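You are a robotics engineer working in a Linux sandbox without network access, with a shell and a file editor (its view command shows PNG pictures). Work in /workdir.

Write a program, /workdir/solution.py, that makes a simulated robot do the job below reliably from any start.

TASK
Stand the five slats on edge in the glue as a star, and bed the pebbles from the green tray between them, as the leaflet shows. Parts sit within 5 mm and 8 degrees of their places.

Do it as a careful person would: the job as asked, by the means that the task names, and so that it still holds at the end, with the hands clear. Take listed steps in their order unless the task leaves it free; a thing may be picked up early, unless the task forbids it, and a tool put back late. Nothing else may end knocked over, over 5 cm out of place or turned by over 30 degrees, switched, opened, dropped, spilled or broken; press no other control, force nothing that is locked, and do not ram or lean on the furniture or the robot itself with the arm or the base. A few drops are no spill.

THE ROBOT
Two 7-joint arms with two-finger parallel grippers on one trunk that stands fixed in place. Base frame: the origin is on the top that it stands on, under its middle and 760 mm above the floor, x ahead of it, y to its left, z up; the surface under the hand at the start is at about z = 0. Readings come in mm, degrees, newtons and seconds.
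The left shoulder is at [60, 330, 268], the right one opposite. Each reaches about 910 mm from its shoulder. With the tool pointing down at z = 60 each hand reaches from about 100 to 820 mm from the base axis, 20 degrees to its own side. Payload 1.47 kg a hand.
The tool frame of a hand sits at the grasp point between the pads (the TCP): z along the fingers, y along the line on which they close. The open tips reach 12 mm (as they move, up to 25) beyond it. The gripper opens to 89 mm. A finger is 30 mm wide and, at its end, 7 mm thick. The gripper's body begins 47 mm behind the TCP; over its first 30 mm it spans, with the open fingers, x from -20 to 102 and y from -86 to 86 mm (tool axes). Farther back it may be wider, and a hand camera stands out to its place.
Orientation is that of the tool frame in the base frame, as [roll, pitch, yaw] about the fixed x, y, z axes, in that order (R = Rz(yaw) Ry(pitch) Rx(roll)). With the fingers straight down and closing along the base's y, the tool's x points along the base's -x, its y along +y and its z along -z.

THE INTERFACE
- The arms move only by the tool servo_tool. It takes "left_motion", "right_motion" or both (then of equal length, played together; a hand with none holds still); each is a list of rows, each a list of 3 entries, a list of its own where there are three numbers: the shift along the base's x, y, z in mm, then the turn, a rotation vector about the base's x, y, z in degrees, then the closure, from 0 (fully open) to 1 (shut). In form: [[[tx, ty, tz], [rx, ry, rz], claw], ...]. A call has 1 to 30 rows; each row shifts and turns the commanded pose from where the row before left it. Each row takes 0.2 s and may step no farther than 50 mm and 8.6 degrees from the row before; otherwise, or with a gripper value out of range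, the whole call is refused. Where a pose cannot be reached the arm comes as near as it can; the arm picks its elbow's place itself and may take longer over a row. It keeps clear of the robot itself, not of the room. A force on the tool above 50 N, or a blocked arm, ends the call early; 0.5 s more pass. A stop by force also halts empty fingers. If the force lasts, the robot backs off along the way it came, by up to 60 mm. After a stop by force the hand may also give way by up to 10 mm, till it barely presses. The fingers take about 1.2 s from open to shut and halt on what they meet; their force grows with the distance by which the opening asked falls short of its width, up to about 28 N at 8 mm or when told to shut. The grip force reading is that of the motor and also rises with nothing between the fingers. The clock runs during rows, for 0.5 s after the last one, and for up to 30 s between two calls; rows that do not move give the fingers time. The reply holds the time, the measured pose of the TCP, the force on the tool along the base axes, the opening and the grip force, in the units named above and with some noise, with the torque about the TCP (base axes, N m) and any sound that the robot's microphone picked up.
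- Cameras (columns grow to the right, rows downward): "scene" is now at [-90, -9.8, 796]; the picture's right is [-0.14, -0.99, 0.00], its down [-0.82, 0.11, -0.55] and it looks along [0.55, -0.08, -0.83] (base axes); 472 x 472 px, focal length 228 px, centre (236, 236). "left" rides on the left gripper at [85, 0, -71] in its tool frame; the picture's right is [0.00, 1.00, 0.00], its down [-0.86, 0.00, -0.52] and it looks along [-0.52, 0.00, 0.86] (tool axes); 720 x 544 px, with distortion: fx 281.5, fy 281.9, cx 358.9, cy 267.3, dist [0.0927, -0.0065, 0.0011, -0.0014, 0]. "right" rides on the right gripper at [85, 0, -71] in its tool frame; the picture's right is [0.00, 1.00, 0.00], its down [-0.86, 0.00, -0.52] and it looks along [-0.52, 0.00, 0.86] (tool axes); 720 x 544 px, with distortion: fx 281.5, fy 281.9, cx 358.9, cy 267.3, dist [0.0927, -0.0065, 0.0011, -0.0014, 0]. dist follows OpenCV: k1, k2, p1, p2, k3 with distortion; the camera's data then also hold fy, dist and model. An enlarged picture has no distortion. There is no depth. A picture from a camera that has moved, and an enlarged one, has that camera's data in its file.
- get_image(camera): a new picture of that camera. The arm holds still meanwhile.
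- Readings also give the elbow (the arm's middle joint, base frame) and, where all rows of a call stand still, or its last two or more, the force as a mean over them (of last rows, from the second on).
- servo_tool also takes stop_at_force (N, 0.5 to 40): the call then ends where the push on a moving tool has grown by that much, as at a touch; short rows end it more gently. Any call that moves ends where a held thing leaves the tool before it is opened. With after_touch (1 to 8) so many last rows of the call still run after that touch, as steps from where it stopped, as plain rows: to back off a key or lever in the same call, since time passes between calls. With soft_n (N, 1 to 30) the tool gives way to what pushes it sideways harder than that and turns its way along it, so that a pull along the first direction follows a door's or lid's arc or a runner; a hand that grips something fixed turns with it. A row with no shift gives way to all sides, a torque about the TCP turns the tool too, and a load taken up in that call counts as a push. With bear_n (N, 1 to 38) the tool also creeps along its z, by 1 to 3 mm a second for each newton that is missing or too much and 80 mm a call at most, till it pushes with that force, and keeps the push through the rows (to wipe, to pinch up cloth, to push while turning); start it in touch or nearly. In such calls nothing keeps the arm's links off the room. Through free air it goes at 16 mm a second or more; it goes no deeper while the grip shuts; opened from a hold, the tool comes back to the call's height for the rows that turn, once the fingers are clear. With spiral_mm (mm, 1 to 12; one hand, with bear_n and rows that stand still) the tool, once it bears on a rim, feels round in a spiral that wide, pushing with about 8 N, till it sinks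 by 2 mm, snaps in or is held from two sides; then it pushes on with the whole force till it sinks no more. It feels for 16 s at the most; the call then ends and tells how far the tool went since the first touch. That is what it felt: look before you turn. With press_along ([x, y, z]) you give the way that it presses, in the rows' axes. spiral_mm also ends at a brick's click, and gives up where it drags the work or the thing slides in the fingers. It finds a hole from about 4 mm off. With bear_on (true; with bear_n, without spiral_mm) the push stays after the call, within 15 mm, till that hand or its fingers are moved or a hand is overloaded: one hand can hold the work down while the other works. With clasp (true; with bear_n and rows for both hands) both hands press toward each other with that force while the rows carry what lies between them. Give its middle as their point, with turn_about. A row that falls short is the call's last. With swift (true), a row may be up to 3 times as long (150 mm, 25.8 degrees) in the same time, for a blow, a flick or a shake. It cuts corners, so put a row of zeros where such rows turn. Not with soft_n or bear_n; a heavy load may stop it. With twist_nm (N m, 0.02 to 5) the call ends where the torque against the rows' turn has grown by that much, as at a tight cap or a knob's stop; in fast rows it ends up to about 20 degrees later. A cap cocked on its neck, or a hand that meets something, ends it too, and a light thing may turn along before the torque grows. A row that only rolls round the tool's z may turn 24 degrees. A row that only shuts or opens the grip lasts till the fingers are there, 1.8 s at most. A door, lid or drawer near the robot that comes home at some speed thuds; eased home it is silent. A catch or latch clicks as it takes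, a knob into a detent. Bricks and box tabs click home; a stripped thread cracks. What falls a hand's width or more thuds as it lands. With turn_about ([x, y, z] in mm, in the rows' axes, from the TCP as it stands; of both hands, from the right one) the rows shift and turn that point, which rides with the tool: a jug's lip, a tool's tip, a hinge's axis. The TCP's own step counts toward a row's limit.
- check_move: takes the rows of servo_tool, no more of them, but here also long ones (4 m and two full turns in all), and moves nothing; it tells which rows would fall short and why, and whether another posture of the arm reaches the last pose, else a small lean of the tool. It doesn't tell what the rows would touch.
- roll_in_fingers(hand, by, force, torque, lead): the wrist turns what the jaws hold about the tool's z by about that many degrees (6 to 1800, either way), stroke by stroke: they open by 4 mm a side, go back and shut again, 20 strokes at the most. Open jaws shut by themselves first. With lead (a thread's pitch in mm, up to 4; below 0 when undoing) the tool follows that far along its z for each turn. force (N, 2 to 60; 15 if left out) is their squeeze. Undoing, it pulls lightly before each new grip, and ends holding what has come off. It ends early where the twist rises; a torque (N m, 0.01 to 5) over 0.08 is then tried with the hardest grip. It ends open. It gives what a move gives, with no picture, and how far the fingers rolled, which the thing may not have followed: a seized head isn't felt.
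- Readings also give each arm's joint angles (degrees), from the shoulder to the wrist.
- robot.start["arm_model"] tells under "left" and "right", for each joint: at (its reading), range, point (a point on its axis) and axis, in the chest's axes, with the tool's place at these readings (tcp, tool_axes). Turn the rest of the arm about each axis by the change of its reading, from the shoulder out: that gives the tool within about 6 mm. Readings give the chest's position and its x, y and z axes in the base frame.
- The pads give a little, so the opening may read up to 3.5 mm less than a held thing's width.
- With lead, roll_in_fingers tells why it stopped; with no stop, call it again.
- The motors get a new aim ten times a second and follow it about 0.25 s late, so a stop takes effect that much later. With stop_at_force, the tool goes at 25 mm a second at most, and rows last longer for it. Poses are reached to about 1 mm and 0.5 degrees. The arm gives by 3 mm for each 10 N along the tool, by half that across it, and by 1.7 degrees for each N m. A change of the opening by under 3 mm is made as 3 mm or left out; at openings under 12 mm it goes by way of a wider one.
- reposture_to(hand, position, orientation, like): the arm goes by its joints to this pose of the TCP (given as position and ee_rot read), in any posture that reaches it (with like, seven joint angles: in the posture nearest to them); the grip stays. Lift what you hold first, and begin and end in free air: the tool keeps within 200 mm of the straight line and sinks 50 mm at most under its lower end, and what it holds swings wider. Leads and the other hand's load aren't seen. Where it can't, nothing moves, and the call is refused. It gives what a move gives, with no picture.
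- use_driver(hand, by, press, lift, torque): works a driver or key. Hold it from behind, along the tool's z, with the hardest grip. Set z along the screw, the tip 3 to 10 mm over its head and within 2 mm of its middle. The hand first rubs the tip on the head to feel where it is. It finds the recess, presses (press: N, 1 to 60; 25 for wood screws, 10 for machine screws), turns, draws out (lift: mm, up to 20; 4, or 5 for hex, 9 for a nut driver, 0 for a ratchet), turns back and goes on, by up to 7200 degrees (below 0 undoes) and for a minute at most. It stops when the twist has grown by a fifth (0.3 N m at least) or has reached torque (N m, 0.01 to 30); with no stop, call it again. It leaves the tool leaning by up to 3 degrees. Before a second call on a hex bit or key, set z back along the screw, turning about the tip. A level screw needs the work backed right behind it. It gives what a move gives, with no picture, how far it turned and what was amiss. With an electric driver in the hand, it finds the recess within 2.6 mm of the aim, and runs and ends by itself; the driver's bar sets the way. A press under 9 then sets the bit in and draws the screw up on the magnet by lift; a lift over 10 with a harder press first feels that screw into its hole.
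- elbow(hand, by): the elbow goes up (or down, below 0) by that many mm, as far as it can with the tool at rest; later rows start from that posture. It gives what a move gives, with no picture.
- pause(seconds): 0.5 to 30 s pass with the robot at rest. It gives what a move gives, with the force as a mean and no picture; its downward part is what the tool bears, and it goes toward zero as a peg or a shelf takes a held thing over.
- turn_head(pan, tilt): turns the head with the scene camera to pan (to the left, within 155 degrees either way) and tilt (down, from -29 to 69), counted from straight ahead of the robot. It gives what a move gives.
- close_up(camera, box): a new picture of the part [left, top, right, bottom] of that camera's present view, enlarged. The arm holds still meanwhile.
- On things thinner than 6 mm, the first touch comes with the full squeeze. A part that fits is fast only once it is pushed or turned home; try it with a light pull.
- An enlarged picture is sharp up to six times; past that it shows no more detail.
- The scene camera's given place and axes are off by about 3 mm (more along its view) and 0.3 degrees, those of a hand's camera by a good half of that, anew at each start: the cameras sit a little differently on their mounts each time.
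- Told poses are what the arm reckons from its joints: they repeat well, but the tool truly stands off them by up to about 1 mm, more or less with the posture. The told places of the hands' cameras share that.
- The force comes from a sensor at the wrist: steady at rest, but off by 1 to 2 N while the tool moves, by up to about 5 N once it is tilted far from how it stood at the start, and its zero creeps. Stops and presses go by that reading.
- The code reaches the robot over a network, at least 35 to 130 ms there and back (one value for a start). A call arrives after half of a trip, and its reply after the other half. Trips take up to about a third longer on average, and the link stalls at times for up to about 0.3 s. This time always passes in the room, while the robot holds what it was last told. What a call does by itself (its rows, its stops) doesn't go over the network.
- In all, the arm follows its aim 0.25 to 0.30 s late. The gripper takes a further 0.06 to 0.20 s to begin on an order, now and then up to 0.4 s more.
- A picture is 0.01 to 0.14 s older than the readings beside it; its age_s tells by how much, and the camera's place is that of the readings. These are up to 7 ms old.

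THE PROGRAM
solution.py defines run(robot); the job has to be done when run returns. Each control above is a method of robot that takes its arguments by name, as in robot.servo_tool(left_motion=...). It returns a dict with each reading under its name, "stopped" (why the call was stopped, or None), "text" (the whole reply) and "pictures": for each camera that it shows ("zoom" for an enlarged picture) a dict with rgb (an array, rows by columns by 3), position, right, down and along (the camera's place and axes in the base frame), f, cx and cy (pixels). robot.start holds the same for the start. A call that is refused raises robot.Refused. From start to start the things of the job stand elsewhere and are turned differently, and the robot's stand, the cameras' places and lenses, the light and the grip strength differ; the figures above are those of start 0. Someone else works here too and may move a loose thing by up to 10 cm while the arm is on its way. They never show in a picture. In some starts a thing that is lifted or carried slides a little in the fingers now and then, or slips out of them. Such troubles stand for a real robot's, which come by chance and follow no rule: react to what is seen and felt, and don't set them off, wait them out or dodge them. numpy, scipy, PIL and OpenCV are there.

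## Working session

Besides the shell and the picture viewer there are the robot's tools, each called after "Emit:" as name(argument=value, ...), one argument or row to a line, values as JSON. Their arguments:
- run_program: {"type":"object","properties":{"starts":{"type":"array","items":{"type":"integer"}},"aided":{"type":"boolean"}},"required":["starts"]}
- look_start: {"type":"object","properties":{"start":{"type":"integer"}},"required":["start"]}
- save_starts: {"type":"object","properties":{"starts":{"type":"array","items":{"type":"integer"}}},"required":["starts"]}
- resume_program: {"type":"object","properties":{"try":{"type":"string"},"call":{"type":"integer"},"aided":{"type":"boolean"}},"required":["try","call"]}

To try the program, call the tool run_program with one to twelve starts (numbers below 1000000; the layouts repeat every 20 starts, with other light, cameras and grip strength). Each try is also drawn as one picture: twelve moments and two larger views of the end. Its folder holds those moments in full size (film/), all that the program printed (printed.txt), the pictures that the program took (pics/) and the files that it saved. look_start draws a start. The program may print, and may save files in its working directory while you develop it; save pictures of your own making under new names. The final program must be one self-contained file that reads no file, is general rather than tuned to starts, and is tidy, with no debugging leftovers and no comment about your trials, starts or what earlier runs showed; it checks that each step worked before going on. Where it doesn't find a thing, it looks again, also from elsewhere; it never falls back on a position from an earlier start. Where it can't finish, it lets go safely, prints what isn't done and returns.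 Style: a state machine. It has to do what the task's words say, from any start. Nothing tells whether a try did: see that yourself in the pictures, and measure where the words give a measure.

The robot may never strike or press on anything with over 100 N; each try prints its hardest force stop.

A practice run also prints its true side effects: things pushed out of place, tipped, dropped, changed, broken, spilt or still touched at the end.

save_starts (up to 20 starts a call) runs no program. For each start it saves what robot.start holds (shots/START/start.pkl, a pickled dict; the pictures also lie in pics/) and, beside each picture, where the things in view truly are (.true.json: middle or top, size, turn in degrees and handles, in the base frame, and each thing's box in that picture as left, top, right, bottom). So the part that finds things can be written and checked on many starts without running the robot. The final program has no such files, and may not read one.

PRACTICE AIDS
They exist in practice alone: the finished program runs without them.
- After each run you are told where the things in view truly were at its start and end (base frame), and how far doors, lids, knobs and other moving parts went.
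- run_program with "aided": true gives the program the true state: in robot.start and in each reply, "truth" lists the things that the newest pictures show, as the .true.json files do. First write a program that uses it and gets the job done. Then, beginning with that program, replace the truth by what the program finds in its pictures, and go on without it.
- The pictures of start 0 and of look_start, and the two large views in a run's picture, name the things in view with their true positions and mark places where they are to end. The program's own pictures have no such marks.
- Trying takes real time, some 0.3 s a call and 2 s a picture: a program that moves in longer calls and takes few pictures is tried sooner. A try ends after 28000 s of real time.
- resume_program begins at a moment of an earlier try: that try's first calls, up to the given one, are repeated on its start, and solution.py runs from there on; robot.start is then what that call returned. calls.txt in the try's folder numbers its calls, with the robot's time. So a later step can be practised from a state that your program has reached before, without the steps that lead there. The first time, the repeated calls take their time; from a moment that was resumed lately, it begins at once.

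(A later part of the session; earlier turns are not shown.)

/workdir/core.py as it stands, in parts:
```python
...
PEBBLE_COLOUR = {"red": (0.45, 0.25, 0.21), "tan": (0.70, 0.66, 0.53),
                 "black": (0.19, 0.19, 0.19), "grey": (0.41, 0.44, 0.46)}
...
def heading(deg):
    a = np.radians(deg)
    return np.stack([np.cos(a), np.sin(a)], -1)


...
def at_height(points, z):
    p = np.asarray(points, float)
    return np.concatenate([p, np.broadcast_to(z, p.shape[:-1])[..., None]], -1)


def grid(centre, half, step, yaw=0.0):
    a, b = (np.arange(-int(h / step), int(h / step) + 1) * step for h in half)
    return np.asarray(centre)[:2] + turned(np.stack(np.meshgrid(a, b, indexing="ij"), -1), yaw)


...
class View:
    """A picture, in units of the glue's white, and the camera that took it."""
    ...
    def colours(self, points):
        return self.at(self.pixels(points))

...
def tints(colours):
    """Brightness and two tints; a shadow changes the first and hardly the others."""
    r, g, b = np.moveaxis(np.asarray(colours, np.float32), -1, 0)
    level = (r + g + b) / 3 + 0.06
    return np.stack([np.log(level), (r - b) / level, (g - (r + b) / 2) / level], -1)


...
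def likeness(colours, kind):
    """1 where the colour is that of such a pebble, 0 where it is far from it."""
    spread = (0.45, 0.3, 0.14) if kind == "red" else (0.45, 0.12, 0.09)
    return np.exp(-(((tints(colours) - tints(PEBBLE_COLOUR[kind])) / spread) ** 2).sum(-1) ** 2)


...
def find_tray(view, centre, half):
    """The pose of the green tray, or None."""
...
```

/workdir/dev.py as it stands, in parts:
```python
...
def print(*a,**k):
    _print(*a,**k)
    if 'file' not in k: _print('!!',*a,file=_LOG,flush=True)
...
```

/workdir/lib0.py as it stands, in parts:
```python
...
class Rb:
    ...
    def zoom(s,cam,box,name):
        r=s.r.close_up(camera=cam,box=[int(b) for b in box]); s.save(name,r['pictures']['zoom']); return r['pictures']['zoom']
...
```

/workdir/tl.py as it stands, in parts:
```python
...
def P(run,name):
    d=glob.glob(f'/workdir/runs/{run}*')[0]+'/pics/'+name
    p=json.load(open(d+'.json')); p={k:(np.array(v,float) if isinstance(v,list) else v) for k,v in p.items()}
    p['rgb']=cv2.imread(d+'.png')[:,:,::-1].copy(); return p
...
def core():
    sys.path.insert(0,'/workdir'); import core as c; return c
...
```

View /workdir/tmp/a.png

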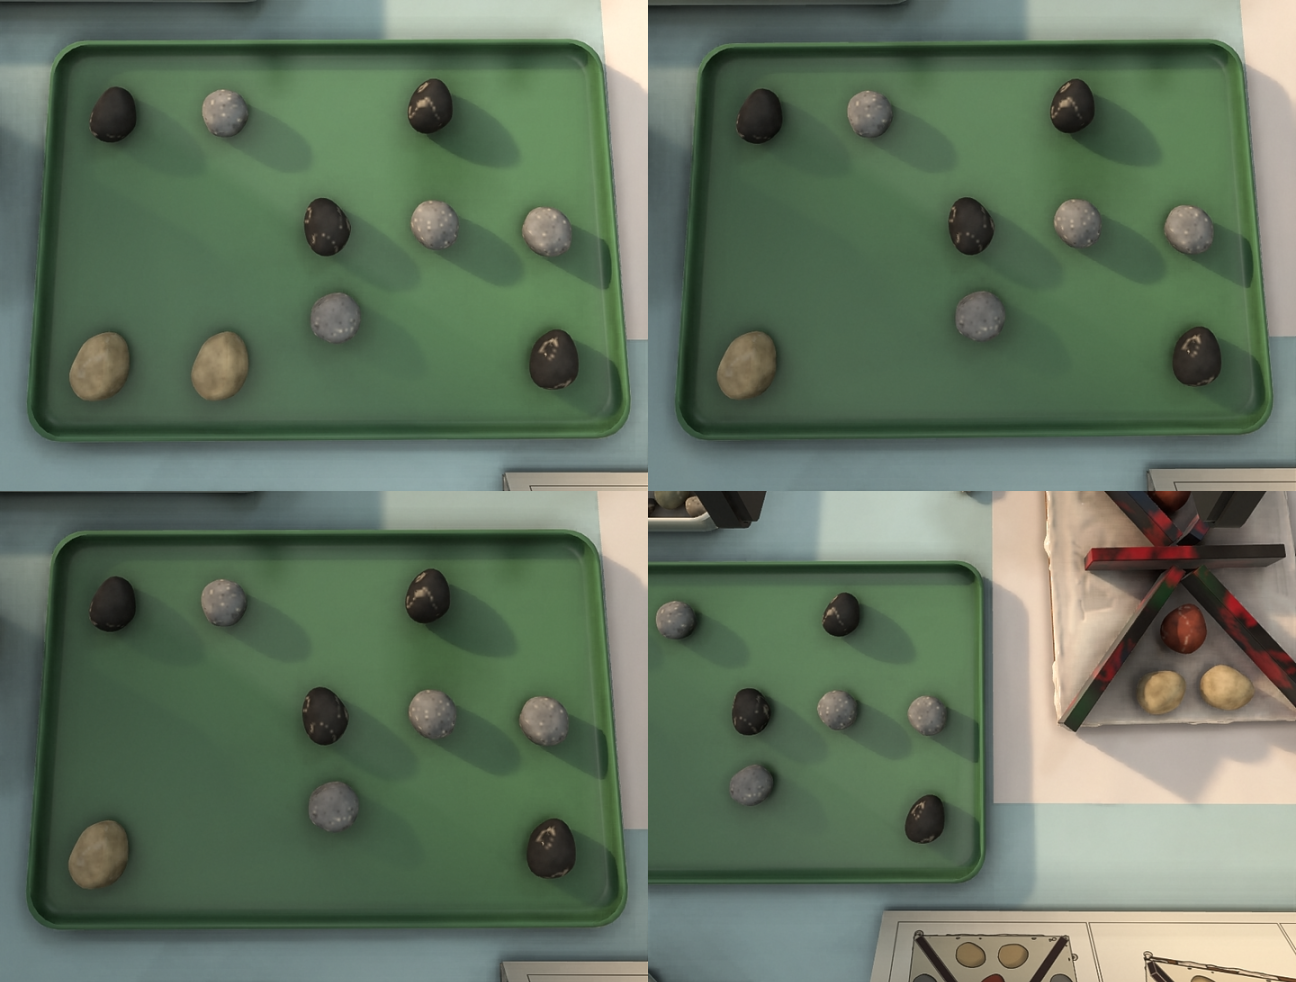

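```bash
cd /workdir && cat > an13.py <<'E'
"""Pebble colours in the first tray view of each run, against the glue's white and against the tray round them."""
from tl import *
import os
c=core()
T0={'red':[(504,-254)],'tan':[(450,-403),(509,-402),(395,-302),(509,-350)],'black':[(396,-201),(507,-202),(393,-253),(396,-403)],'grey':[(449,-303),(448,-253)]}
def pics(run):
    names=sorted((x.split('/')[-1][:-4] for x in glob.glob('runs/'+run+'/pics/*zoom.png')),key=lambda n:int(n.split('_')[0]))
    return [(n,json.load(open(f'runs/{run}/pics/{n}.json'))) for n in names]
def white_of(run,L):
    n,j=next((n,j) for n,j in L if abs(j['position'][2]-310)<8)
    v=c.View(P(run,n),j['position'],1.0)
    return np.median(v.colours(c.at_height(c.grid(j['position'],(80,60),3.0,1.5),8.3)),(0,1))
if __name__=='__main__':
    rows=[]
    for d in sorted(glob.glob('runs/04[012]_*')+glob.glob('runs/020_*')+glob.glob('runs/02[234]_*')):
        run=d[5:]; L=pics(run); w=white_of(run,L)
        tv=[(n,j) for n,j in L if 320<j['position'][2]<335 and j['position'][0]>430 and j['position'][1]<-150]
        if not tv: continue
        n,j=tv[0]; v=c.View(P(run,n),j['position'],w)
        tray=c.find_tray(v,j['position'][:2],(115,155))
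        if tray is None: print(run,'no tray'); continue
        for k,ps in T0.items():
            for p in ps:
                q=np.array(p)-(450,-302.5)+tray[:2]
                col=np.median(v.colours(c.at_height(c.grid(q,(4,4),1.0),14)),(0,1))
                if c.tints(col)[2]>0.13: continue
                ring=v.colours(c.at_height((q+c.heading(c.ANGLES)*21)[None],4))[0]
                rows.append((run,k,col,np.median(ring,0),np.percentile(ring,75,axis=0)))
    pickle.dump(rows,open('tmp/cols.pkl','wb'))
    np.set_printoptions(precision=2,suppress=True,linewidth=170)
    G=np.median([r[3] for r in rows],0); print('tray',G,len({r[0] for r in rows}),'runs')
    for k in T0:
        R=[r for r in rows if r[1]==k]
        for name,f in (('glue',lambda r:r[2]),('tray',lambda r:r[2]*G/r[3]),('tray75',lambda r:r[2]*np.median([x[4] for x in rows],0)/r[4])):
            t=np.array([c.tints(f(r)) for r in R])-c.tints(c.PEBBLE_COLOUR[k]); l=np.array([c.likeness(f(r),k) for r in R])
            print(k,name,len(R),'mean',t.mean(0),'sd',t.std(0),'min',t.min(0),'max',t.max(0),'like',np.sort(l)[:5])
    for r in rows:
        if c.likeness(r[2],r[1])<0.6: print(r[0],r[1],c.tints(r[2])-c.tints(c.PEBBLE_COLOUR[r[1]]),r[3],round(float(c.likeness(r[2],r[1])),2))
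E
python an13.py
```

```text
tray [0.36 0.51 0.41] 58 runs
red glue 58 mean [ 0.18  0.   -0.  ] sd [0.06 0.02 0.01] min [ 0.06 -0.1  -0.02] max [0.33 0.05 0.01] like [0.74 0.83 0.83 0.84 0.87]
red tray 58 mean [ 0.18  0.01 -0.02] sd [0.02 0.02 0.01] min [ 0.16 -0.04 -0.04] max [ 0.28  0.11 -0.  ] like [0.71 0.9  0.93 0.94 0.94]
red tray75 58 mean [ 0.2   0.01 -0.02] sd [0.01 0.02 0.01] min [ 0.18 -0.04 -0.06] max [ 0.22  0.07 -0.01] like [0.8  0.88 0.92 0.93 0.93]
tan glue 230 mean [-0.13  0.09 -0.08] sd [0.27 0.19 0.12] min [-0.7  -0.12 -0.3 ] max [0.22 0.47 0.01] like [0. 0. 0. 0. 0.]
tan tray 230 mean [-0.13  0.08 -0.06] sd [0.21 0.19 0.13] min [-0.53 -0.09 -0.3 ] max [0.05 0.48 0.04] like [0. 0. 0. 0. 0.]
tan tray75 230 mean [-0.12  0.08 -0.06] sd [0.22 0.19 0.13] min [-0.53 -0.09 -0.31] max [0.05 0.49 0.03] like [0. 0. 0. 0. 0.]
black glue 232 mean [0.38 0.03 0.02] sd [0.44 0.11 0.02] min [-0.04 -0.1  -0.01] max [1.31 0.27 0.06] like [0. 0. 0. 0. 0.]
black tray 232 mean [0.39 0.03 0.01] sd [0.41 0.11 0.03] min [ 0.05 -0.07 -0.04] max [1.14 0.25 0.07] like [0. 0. 0. 0. 0.]
black tray75 232 mean [0.37 0.03 0.01] sd [0.43 0.11 0.03] min [ 0.02 -0.08 -0.05] max [1.14 0.24 0.07] like [0. 0. 0. 0. 0.]
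grey glue 107 mean [-0.13  0.03 -0.01] sd [0.35 0.04 0.  ] min [-0.6  -0.06 -0.02] max [0.33 0.12 0.01] like [0.   0.01 0.01 0.02 0.02]
grey tray 107 mean [-0.18  0.03 -0.01] sd [0.35 0.04 0.01] min [-0.58 -0.03 -0.06] max [0.22 0.11 0.02] like [0.   0.01 0.01 0.01 0.01]
grey tray75 107 mean [-0.17  0.03 -0.01] sd [0.36 0.04 0.01] min [-0.59 -0.03 -0.05] max [0.21 0.1  0.02] like [0.   0.01 0.01 0.01 0.01]
020_start12 tan [-0.59  0.4  -0.29] [0.32 0.45 0.37] 0.0
020_start12 black [1.1  0.22 0.05] [0.36 0.5  0.41] 0.0
020_start12 grey [-0.52  0.07 -0.  ] [0.38 0.52 0.42] 0.05
020_start14 tan [-0.55  0.43 -0.29] [0.33 0.46 0.38] 0.0
020_start14 black [1.13 0.21 0.06] [0.37 0.53 0.44] 0.0
020_start14 grey [-0.53  0.06 -0.01] [0.38 0.54 0.44] 0.07
020_start15 tan [-0.56  0.41 -0.29] [0.34 0.48 0.39] 0.0
020_start15 black [1.17 0.21 0.06] [0.39 0.54 0.44] 0.0
020_start15 grey [-0.45  0.06 -0.01] [0.41 0.57 0.47] 0.19
020_start16 tan [-0.58  0.43 -0.28] [0.33 0.45 0.35] 0.0
020_start16 black [1.08 0.27 0.06] [0.37 0.5  0.39] 0.0
020_start16 grey [-0.53  0.12 -0.  ] [0.38 0.52 0.41] 0.0
020_start17 tan [-0.51  0.36 -0.28] [0.35 0.49 0.41] 0.0
020_start17 black [1.18 0.21 0.06] [0.4  0.55 0.45] 0.0
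020_start17 grey [-0.46  0.05 -0.01] [0.41 0.57 0.47] 0.22
020_start18 tan [-0.66  0.42 -0.28] [0.29 0.41 0.33] 0.0
020_start18 black [1.04 0.22 0.06] [0.34 0.47 0.39] 0.0
020_start18 grey [-0.6   0.08 -0.01] [0.35 0.48 0.4 ] 0.01
020_start20 tan [-0.59  0.43 -0.28] [0.32 0.45 0.37] 0.0
020_start20 black [1.12 0.23 0.06] [0.37 0.52 0.42] 0.0
020_start20 grey [-0.51  0.07 -0.  ] [0.38 0.53 0.44] 0.07
020_start21 tan [-0.66  0.42 -0.29] [0.29 0.4  0.33] 0.0
020_start21 black [1.04 0.23 0.05] [0.33 0.47 0.39] 0.0
020_start21 grey [-0.6   0.06 -0.  ] [0.34 0.48 0.4 ] 0.02
022_start24 tan [-0.63  0.42 -0.29] [0.31 0.44 0.36] 0.0
022_start24 black [1.07 0.23 0.06] [0.35 0.49 0.41] 0.0
022_start24 grey [-0.56  0.07 -0.01] [0.37 0.51 0.42] 0.02
022_start29 tan [-0.64  0.38 -0.28] [0.31 0.44 0.36] 0.0
022_start29 black [1.06 0.21 0.05] [0.34 0.48 0.39] 0.0
022_start29 grey [-0.55  0.05  0.  ] [0.36 0.51 0.42] 0.06
022_start31 tan [-0.61  0.41 -0.28] [0.31 0.43 0.35] 0.0
022_start31 black [1.11 0.22 0.06] [0.36 0.51 0.42] 0.0
022_start31 grey [-0.54  0.06 -0.  ] [0.37 0.52 0.43] 0.05
022_start33 tan [-0.66  0.4  -0.29] [0.3  0.42 0.35] 0.0
022_start33 black [1.09 0.22 0.06] [0.35 0.5  0.4 ] 0.0
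022_start36 tan [-0.47  0.47 -0.29] [0.37 0.51 0.41] 0.0
022_start36 black [1.22 0.22 0.06] [0.42 0.58 0.48] 0.0
022_start36 grey [-0.42  0.1  -0.02] [0.44 0.6  0.5 ] 0.08
022_start39 tan [-0.53  0.39 -0.28] [0.33 0.46 0.38] 0.0
022_start39 black [1.16 0.23 0.05] [0.39 0.54 0.44] 0.0
022_start39 grey [-0.46  0.08 -0.  ] [0.4  0.55 0.45] 0.12
023_start24 tan [-0.6   0.42 -0.28] [0.32 0.45 0.37] 0.0
023_start24 black [1.11 0.23 0.06] [0.37 0.51 0.42] 0.0
023_start24 grey [-0.54  0.06 -0.01] [0.38 0.53 0.44] 0.06
023_start29 tan [-0.55  0.37 -0.29] [0.35 0.49 0.4 ] 0.0
023_start29 black [1.15 0.21 0.06] [0.38 0.53 0.43] 0.0
023_start29 grey [-0.47  0.04 -0.  ] [0.4  0.57 0.47] 0.23
023_start36 tan [-0.45  0.47 -0.29] [0.39 0.53 0.43] 0.0
023_start36 black [1.25 0.22 0.05] [0.44 0.6  0.5 ] 0.0
023_start36 grey [-0.41  0.11 -0.01] [0.45 0.62 0.51] 0.05
023_start42 tan [-0.53  0.41 -0.27] [0.36 0.5  0.41] 0.0
023_start42 black [1.2  0.21 0.06] [0.4  0.57 0.47] 0.0
023_start42 grey [-0.46  0.06  0.  ] [0.42 0.58 0.49] 0.21
023_start45 tan [-0.65  0.42 -0.27] [0.3  0.43 0.35] 0.0
023_start45 black [1.06 0.21 0.06] [0.34 0.48 0.4 ] 0.0
023_start47 tan [-0.61  0.4  -0.28] [0.31 0.45 0.37] 0.0
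023_start47 black [1.1  0.22 0.06] [0.36 0.51 0.42] 0.0
023_start47 grey [-0.52  0.05 -0.  ] [0.39 0.54 0.45] 0.11
024_start24 tan [-0.54  0.41 -0.28] [0.34 0.48 0.4 ] 0.0
024_start24 black [1.16 0.22 0.06] [0.39 0.55 0.45] 0.0
024_start24 grey [-0.48  0.06 -0.  ] [0.41 0.56 0.47] 0.15
024_start45 tan [-0.6   0.41 -0.27] [0.32 0.44 0.36] 0.0
024_start45 black [1.09 0.22 0.06] [0.36 0.5  0.42] 0.0
024_start50 tan [-0.54  0.33 -0.27] [0.32 0.46 0.4 ] 0.0
024_start50 black [1.28 0.2  0.05] [0.41 0.6  0.49] 0.0
024_start50 black [ 0.23 -0.1  -0.  ] [0.35 0.52 0.46] 0.4
024_start50 grey [-0.46  0.01 -0.01] [0.37 0.55 0.48] 0.32
024_start53 tan [-0.43  0.37 -0.28] [0.39 0.54 0.45] 0.0
024_start53 black [1.26 0.22 0.05] [0.44 0.61 0.5 ] 0.0
040_start100 tan [-0.52  0.4  -0.27] [0.34 0.47 0.39] 0.0
040_start100 black [1.17 0.2  0.05] [0.39 0.55 0.46] 0.0
040_start100 grey [-0.46  0.06 -0.  ] [0.39 0.56 0.47] 0.19
040_start101 tan [-0.6   0.37 -0.27] [0.32 0.45 0.37] 0.0
040_start101 black [1.14 0.23 0.06] [0.38 0.52 0.42] 0.0
040_start101 grey [-0.51  0.07 -0.  ] [0.39 0.53 0.44] 0.06
040_start102 tan [-0.56  0.4  -0.28] [0.33 0.46 0.38] 0.0
040_start102 black [1.12 0.21 0.06] [0.37 0.52 0.43] 0.0
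040_start102 grey [-0.51  0.04 -0.01] [0.38 0.54 0.45] 0.15
040_start103 tan [-0.57  0.34 -0.27] [0.32 0.48 0.41] 0.0
040_start103 black [1.31 0.23 0.06] [0.43 0.64 0.5 ] 0.0
040_start103 black [ 0.22 -0.1   0.01] [0.35 0.53 0.44] 0.42
040_start103 black [ 0.12 -0.1   0.  ] [0.32 0.49 0.41] 0.55
040_start103 grey [-0.47 -0.   -0.01] [0.38 0.55 0.47] 0.3
040_start104 tan [-0.6   0.4  -0.28] [0.31 0.43 0.35] 0.0
040_start104 black [1.07 0.22 0.06] [0.35 0.5  0.41] 0.0
040_start104 grey [-0.55  0.06 -0.01] [0.36 0.51 0.42] 0.05
040_start105 tan [-0.55  0.42 -0.28] [0.34 0.47 0.39] 0.0
040_start105 black [1.15 0.22 0.05] [0.38 0.53 0.44] 0.0
040_start106 tan [-0.56  0.44 -0.29] [0.33 0.45 0.37] 0.0
040_start106 black [1.18 0.22 0.05] [0.39 0.55 0.45] 0.0
040_start106 grey [-0.45  0.07 -0.01] [0.4  0.56 0.47] 0.15
040_start107 tan [-0.5   0.39 -0.28] [0.37 0.52 0.42] 0.0
040_start107 black [1.24 0.21 0.05] [0.42 0.59 0.48] 0.0
040_start107 grey [-0.38  0.06 -0.01] [0.45 0.61 0.51] 0.42
040_start108 tan [-0.54  0.37 -0.28] [0.34 0.47 0.39] 0.0
040_start108 black [1.18 0.2  0.05] [0.39 0.55 0.46] 0.0
040_start109 tan [-0.47  0.42 -0.29] [0.37 0.49 0.41] 0.0
040_start109 black [1.2  0.22 0.05] [0.4  0.56 0.46] 0.0
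040_start109 grey [-0.43  0.08 -0.01] [0.42 0.58 0.48] 0.17
041_start110 tan [-0.49  0.39 -0.28] [0.36 0.51 0.42] 0.0
041_start110 black [1.22 0.23 0.06] [0.4  0.57 0.46] 0.0
041_start110 grey [-0.44  0.06 -0.01] [0.42 0.58 0.47] 0.23
041_start111 tan [-0.61  0.42 -0.28] [0.31 0.44 0.36] 0.0
041_start111 black [1.13 0.21 0.06] [0.37 0.53 0.43] 0.0
041_start111 grey [-0.53  0.06 -0.  ] [0.37 0.53 0.43] 0.07
041_start112 tan [-0.61  0.4  -0.28] [0.32 0.45 0.37] 0.0
041_start112 black [1.12 0.2  0.05] [0.36 0.51 0.42] 0.0
041_start112 grey [-0.51  0.06 -0.01] [0.37 0.52 0.44] 0.1
041_start113 tan [-0.65  0.4  -0.28] [0.3  0.43 0.35] 0.0
041_start113 black [1.06 0.22 0.06] [0.35 0.49 0.39] 0.0
041_start114 tan [-0.62  0.47 -0.3 ] [0.29 0.4  0.33] 0.0
041_start114 black [1.04 0.22 0.06] [0.33 0.47 0.39] 0.0
041_start114 grey [-0.57  0.08 -0.01] [0.36 0.5  0.4 ] 0.01
041_start115 tan [-0.52  0.4  -0.28] [0.35 0.49 0.4 ] 0.0
041_start115 black [1.17 0.22 0.06] [0.39 0.55 0.45] 0.0
041_start115 grey [-0.44  0.06 -0.  ] [0.42 0.58 0.47] 0.24
041_start116 tan [-0.63  0.42 -0.28] [0.32 0.44 0.36] 0.0
041_start116 black [1.09 0.21 0.05] [0.35 0.5  0.41] 0.0
041_start116 grey [-0.54  0.09  0.  ] [0.36 0.51 0.42] 0.02
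041_start117 tan [-0.6   0.44 -0.29] [0.31 0.43 0.36] 0.0
041_start117 black [1.09 0.22 0.06] [0.35 0.5  0.41] 0.0
041_start117 grey [-0.55  0.08 -0.  ] [0.36 0.51 0.43] 0.03
041_start118 tan [-0.61  0.4  -0.29] [0.32 0.44 0.37] 0.0
041_start118 black [1.11 0.23 0.06] [0.37 0.51 0.41] 0.0
041_start118 grey [-0.54  0.07 -0.01] [0.38 0.53 0.43] 0.05
041_start119 tan [-0.48  0.41 -0.28] [0.36 0.5  0.41] 0.0
041_start119 black [1.19 0.22 0.06] [0.41 0.57 0.47] 0.0
041_start119 grey [-0.43  0.05 -0.  ] [0.42 0.59 0.49] 0.31
041_start120 tan [-0.56  0.42 -0.28] [0.32 0.45 0.37] 0.0
041_start120 black [1.11 0.21 0.05] [0.36 0.52 0.42] 0.0
041_start120 grey [-0.51  0.07 -0.01] [0.37 0.52 0.43] 0.07
041_start121 tan [-0.61  0.37 -0.28] [0.32 0.45 0.37] 0.0
041_start121 black [1.09 0.23 0.06] [0.36 0.5  0.41] 0.0
041_start121 grey [-0.54  0.04 -0.01] [0.37 0.52 0.43] 0.09
042_start202 tan [-0.51  0.4  -0.28] [0.35 0.49 0.41] 0.0
042_start202 black [1.19 0.22 0.06] [0.4  0.56 0.45] 0.0
042_start202 grey [-0.44  0.05 -0.01] [0.41 0.57 0.47] 0.24
042_start203 tan [-0.64  0.43 -0.28] [0.3  0.42 0.34] 0.0
042_start203 black [1.06 0.22 0.06] [0.34 0.48 0.4 ] 0.0
042_start203 grey [-0.58  0.07 -0.01] [0.35 0.49 0.41] 0.02
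042_start205 tan [-0.7   0.41 -0.28] [0.28 0.4  0.33] 0.0
042_start205 black [1.02 0.22 0.06] [0.32 0.46 0.37] 0.0
042_start206 tan [-0.58  0.43 -0.27] [0.32 0.43 0.36] 0.0
042_start206 black [1.12 0.21 0.05] [0.37 0.52 0.43] 0.0
042_start206 grey [-0.49  0.07 -0.  ] [0.39 0.54 0.45] 0.1
042_start207 tan [-0.66  0.42 -0.27] [0.29 0.41 0.33] 0.0
042_start207 black [1.03 0.21 0.06] [0.33 0.47 0.39] 0.0
042_start207 grey [-0.56  0.07 -0.01] [0.35 0.5  0.41] 0.03
042_start208 tan [-0.45  0.43 -0.28] [0.37 0.51 0.42] 0.0
042_start208 black [1.23 0.21 0.05] [0.41 0.59 0.48] 0.0
042_start209 tan [-0.61  0.3  -0.26] [0.31 0.45 0.4 ] 0.0
042_start209 tan [-0.11 -0.11 -0.  ] [0.32 0.46 0.41] 0.47
042_start209 tan [ 0.02 -0.12 -0.  ] [0.35 0.51 0.45] 0.36
042_start209 black [1.24 0.21 0.06] [0.4  0.59 0.46] 0.0
042_start209 black [ 0.12 -0.1   0.01] [0.31 0.46 0.4 ] 0.5
042_start209 grey [-0.44  0.03 -0.01] [0.37 0.56 0.46] 0.34
042_start211 tan [-0.59  0.41 -0.28] [0.32 0.43 0.36] 0.0
042_start211 black [1.11 0.22 0.05] [0.36 0.51 0.41] 0.0
042_start211 grey [-0.54  0.08 -0.02] [0.38 0.52 0.42] 0.03
042_start212 tan [-0.47  0.39 -0.28] [0.37 0.51 0.42] 0.0
042_start212 black [1.22 0.22 0.05] [0.42 0.58 0.47] 0.0
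042_start212 grey [-0.41  0.07 -0.01] [0.43 0.6  0.49] 0.25
042_start215 tan [-0.65  0.4  -0.28] [0.3  0.41 0.34] 0.0
042_start215 black [1.06 0.22 0.06] [0.34 0.48 0.39] 0.0
042_start215 grey [-0.56  0.06 -0.01] [0.36 0.5  0.4 ] 0.04
042_start218 tan [-0.62  0.42 -0.27] [0.31 0.43 0.35] 0.0
042_start218 black [1.08 0.22 0.06] [0.36 0.5  0.42] 0.0
042_start218 grey [-0.53  0.09 -0.01] [0.37 0.51 0.43] 0.02
042_start220 tan [-0.63  0.4  -0.28] [0.31 0.44 0.36] 0.0
042_start220 black [1.07 0.22 0.05] [0.35 0.49 0.4 ] 0.0
042_start220 grey [-0.56  0.06 -0.01] [0.36 0.5  0.42] 0.04
```

Emit:
save_starts(
  starts=[300,301,302,303,304,305,306,307,308,309,310,311,312,313,314,315,316,317,318,319],
)

```text
shots/300: start.pkl, pics/000_scene.true.json, pics/000_right.true.json, pics/000_left.true.json
shots/301: start.pkl, pics/000_scene.true.json, pics/000_right.true.json, pics/000_left.true.json
shots/302: start.pkl, pics/000_scene.true.json, pics/000_right.true.json, pics/000_left.true.json
shots/303: start.pkl, pics/000_scene.true.json, pics/000_right.true.json, pics/000_left.true.json
shots/304: start.pkl, pics/000_scene.true.json, pics/000_right.true.json, pics/000_left.true.json
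shots/305: start.pkl, pics/000_scene.true.json, pics/000_right.true.json, pics/000_left.true.json
shots/306: start.pkl, pics/000_scene.true.json, pics/000_right.true.json, pics/000_left.true.json
shots/307: start.pkl, pics/000_scene.true.json, pics/000_right.true.json, pics/000_left.true.json
shots/308: start.pkl, pics/000_scene.true.json, pics/000_right.true.json, pics/000_left.true.json
shots/309: start.pkl, pics/000_scene.true.json, pics/000_right.true.json, pics/000_left.true.json
shots/310: start.pkl, pics/000_scene.true.json, pics/000_right.true.json, pics/000_left.true.json
shots/311: start.pkl, pics/000_scene.true.json, pics/000_right.true.json, pics/000_left.true.json
shots/312: start.pkl, pics/000_scene.true.json, pics/000_right.true.json, pics/000_left.true.json
shots/313: start.pkl, pics/000_scene.true.json, pics/000_right.true.json, pics/000_left.true.json
shots/314: start.pkl, pics/000_scene.true.json, pics/000_right.true.json, pics/000_left.true.json
shots/315: start.pkl, pics/000_scene.true.json, pics/000_right.true.json, pics/000_left.true.json
shots/316: start.pkl, pics/000_scene.true.json, pics/000_right.true.json, pics/000_left.true.json
shots/317: start.pkl, pics/000_scene.true.json, pics/000_right.true.json, pics/000_left.true.json
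shots/318: start.pkl, pics/000_scene.true.json, pics/000_right.true.json, pics/000_left.true.json
shots/319: start.pkl, pics/000_scene.true.json, pics/000_right.true.json, pics/000_left.true.json
```

```bash
cd /workdir; ls; wc -l core.py; cmp core.py solution.py && echo same; cat an13.py
```

```text
an1.py
an10.py
an11.py
an12.py
an13.py
an2.py
an3.py
an4.py
an5.py
an6.py
an7.py
an8.py
an9.py
chk.py
chk2.py
chk3.py
core.py
dev.py
geo.py
lib0.py
log.txt
mk.py
opt.py
pics
runs
shots
sm.sh
solution.py
sr.sh
start0
sv.sh
t1.py
t10.py
t11.py
t12.py
t13.py
t14.py
t2.py
t3.py
t4.py
t5.py
t6.py
t7.py
t8.py
t9.py
t_br.py
t_cand.py
t_cls.py
t_fb.py
t_fb2.py
t_fb3.py
t_fb4.py
t_fb5.py
t_floor.py
t_gap.py
t_gap2.py
t_grey.py
t_miss.py
t_rack.py
t_stat.py
t_sway.py
t_v.py
t_wedge.py
tl.py
tmp
vis.py
1504 core.py
same
"""Pebble colours in the first tray view of each run, against the glue's white and against the tray round them."""
from tl import *
import os
c=core()
T0={'red':[(504,-254)],'tan':[(450,-403),(509,-402),(395,-302),(509,-350)],'black':[(396,-201),(507,-202),(393,-253),(396,-403)],'grey':[(449,-303),(448,-253)]}
def pics(run):
    names=sorted((x.split('/')[-1][:-4] for x in glob.glob('runs/'+run+'/pics/*zoom.png')),key=lambda n:int(n.split('_')[0]))
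    return [(n,json.load(open(f'runs/{run}/pics/{n}.json'))) for n in names]
def white_of(run,L):
    n,j=next((n,j) for n,j in L if abs(j['position'][2]-310)<8)
    v=c.View(P(run,n),j['position'],1.0)
    return np.median(v.colours(c.at_height(c.grid(j['position'],(80,60),3.0,1.5),8.3)),(0,1))
if __name__=='__main__':
    rows=[]
    for d in sorted(glob.glob('runs/04[012]_*')+glob.glob('runs/020_*')+glob.glob('runs/02[234]_*')):
        run=d[5:]; L=pics(run); w=white_of(run,L)
        tv=[(n,j) for n,j in L if 320<j['position'][2]<335 and j['position'][0]>430 and j['position'][1]<-150]
        if not tv: continue
        n,j=tv[0]; v=c.View(P(run,n),j['position'],w)
        tray=c.find_tray(v,j['position'][:2],(115,155))
        if tray is None: print(run,'no tray'); continue
        for k,ps in T0.items():
            for p in ps:
                q=np.array(p)-(450,-302.5)+tray[:2]
                col=np.median(v.colours(c.at_height(c.grid(q,(4,4),1.0),14)),(0,1))
                if c.tints(col)[2]>0.13: continue
                ring=v.colours(c.at_height((q+c.heading(c.ANGLES)*21)[None],4))[0]
                rows.append((run,k,col,np.median(ring,0),np.percentile(ring,75,axis=0)))
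    pickle.dump(rows,open('tmp/cols.pkl','wb'))
    np.set_printoptions(precision=2,suppress=True,linewidth=170)
    G=np.median([r[3] for r in rows],0); print('tray',G,len({r[0] for r in rows}),'runs')
    for k in T0:
        R=[r for r in rows if r[1]==k]
        for name,f in (('glue',lambda r:r[2]),('tray',lambda r:r[2]*G/r[3]),('tray75',lambda r:r[2]*np.median([x[4] for x in rows],0)/r[4])):
            t=np.array([c.tints(f(r)) for r in R])-c.tints(c.PEBBLE_COLOUR[k]); l=np.array([c.likeness(f(r),k) for r in R])
            print(k,name,len(R),'mean',t.mean(0),'sd',t.std(0),'min',t.min(0),'max',t.max(0),'like',np.sort(l)[:5])
    for r in rows:
        if c.likeness(r[2],r[1])<0.6: print(r[0],r[1],c.tints(r[2])-c.tints(c.PEBBLE_COLOUR[r[1]]),r[3],round(float(c.likeness(r[2],r[1])),2))
```

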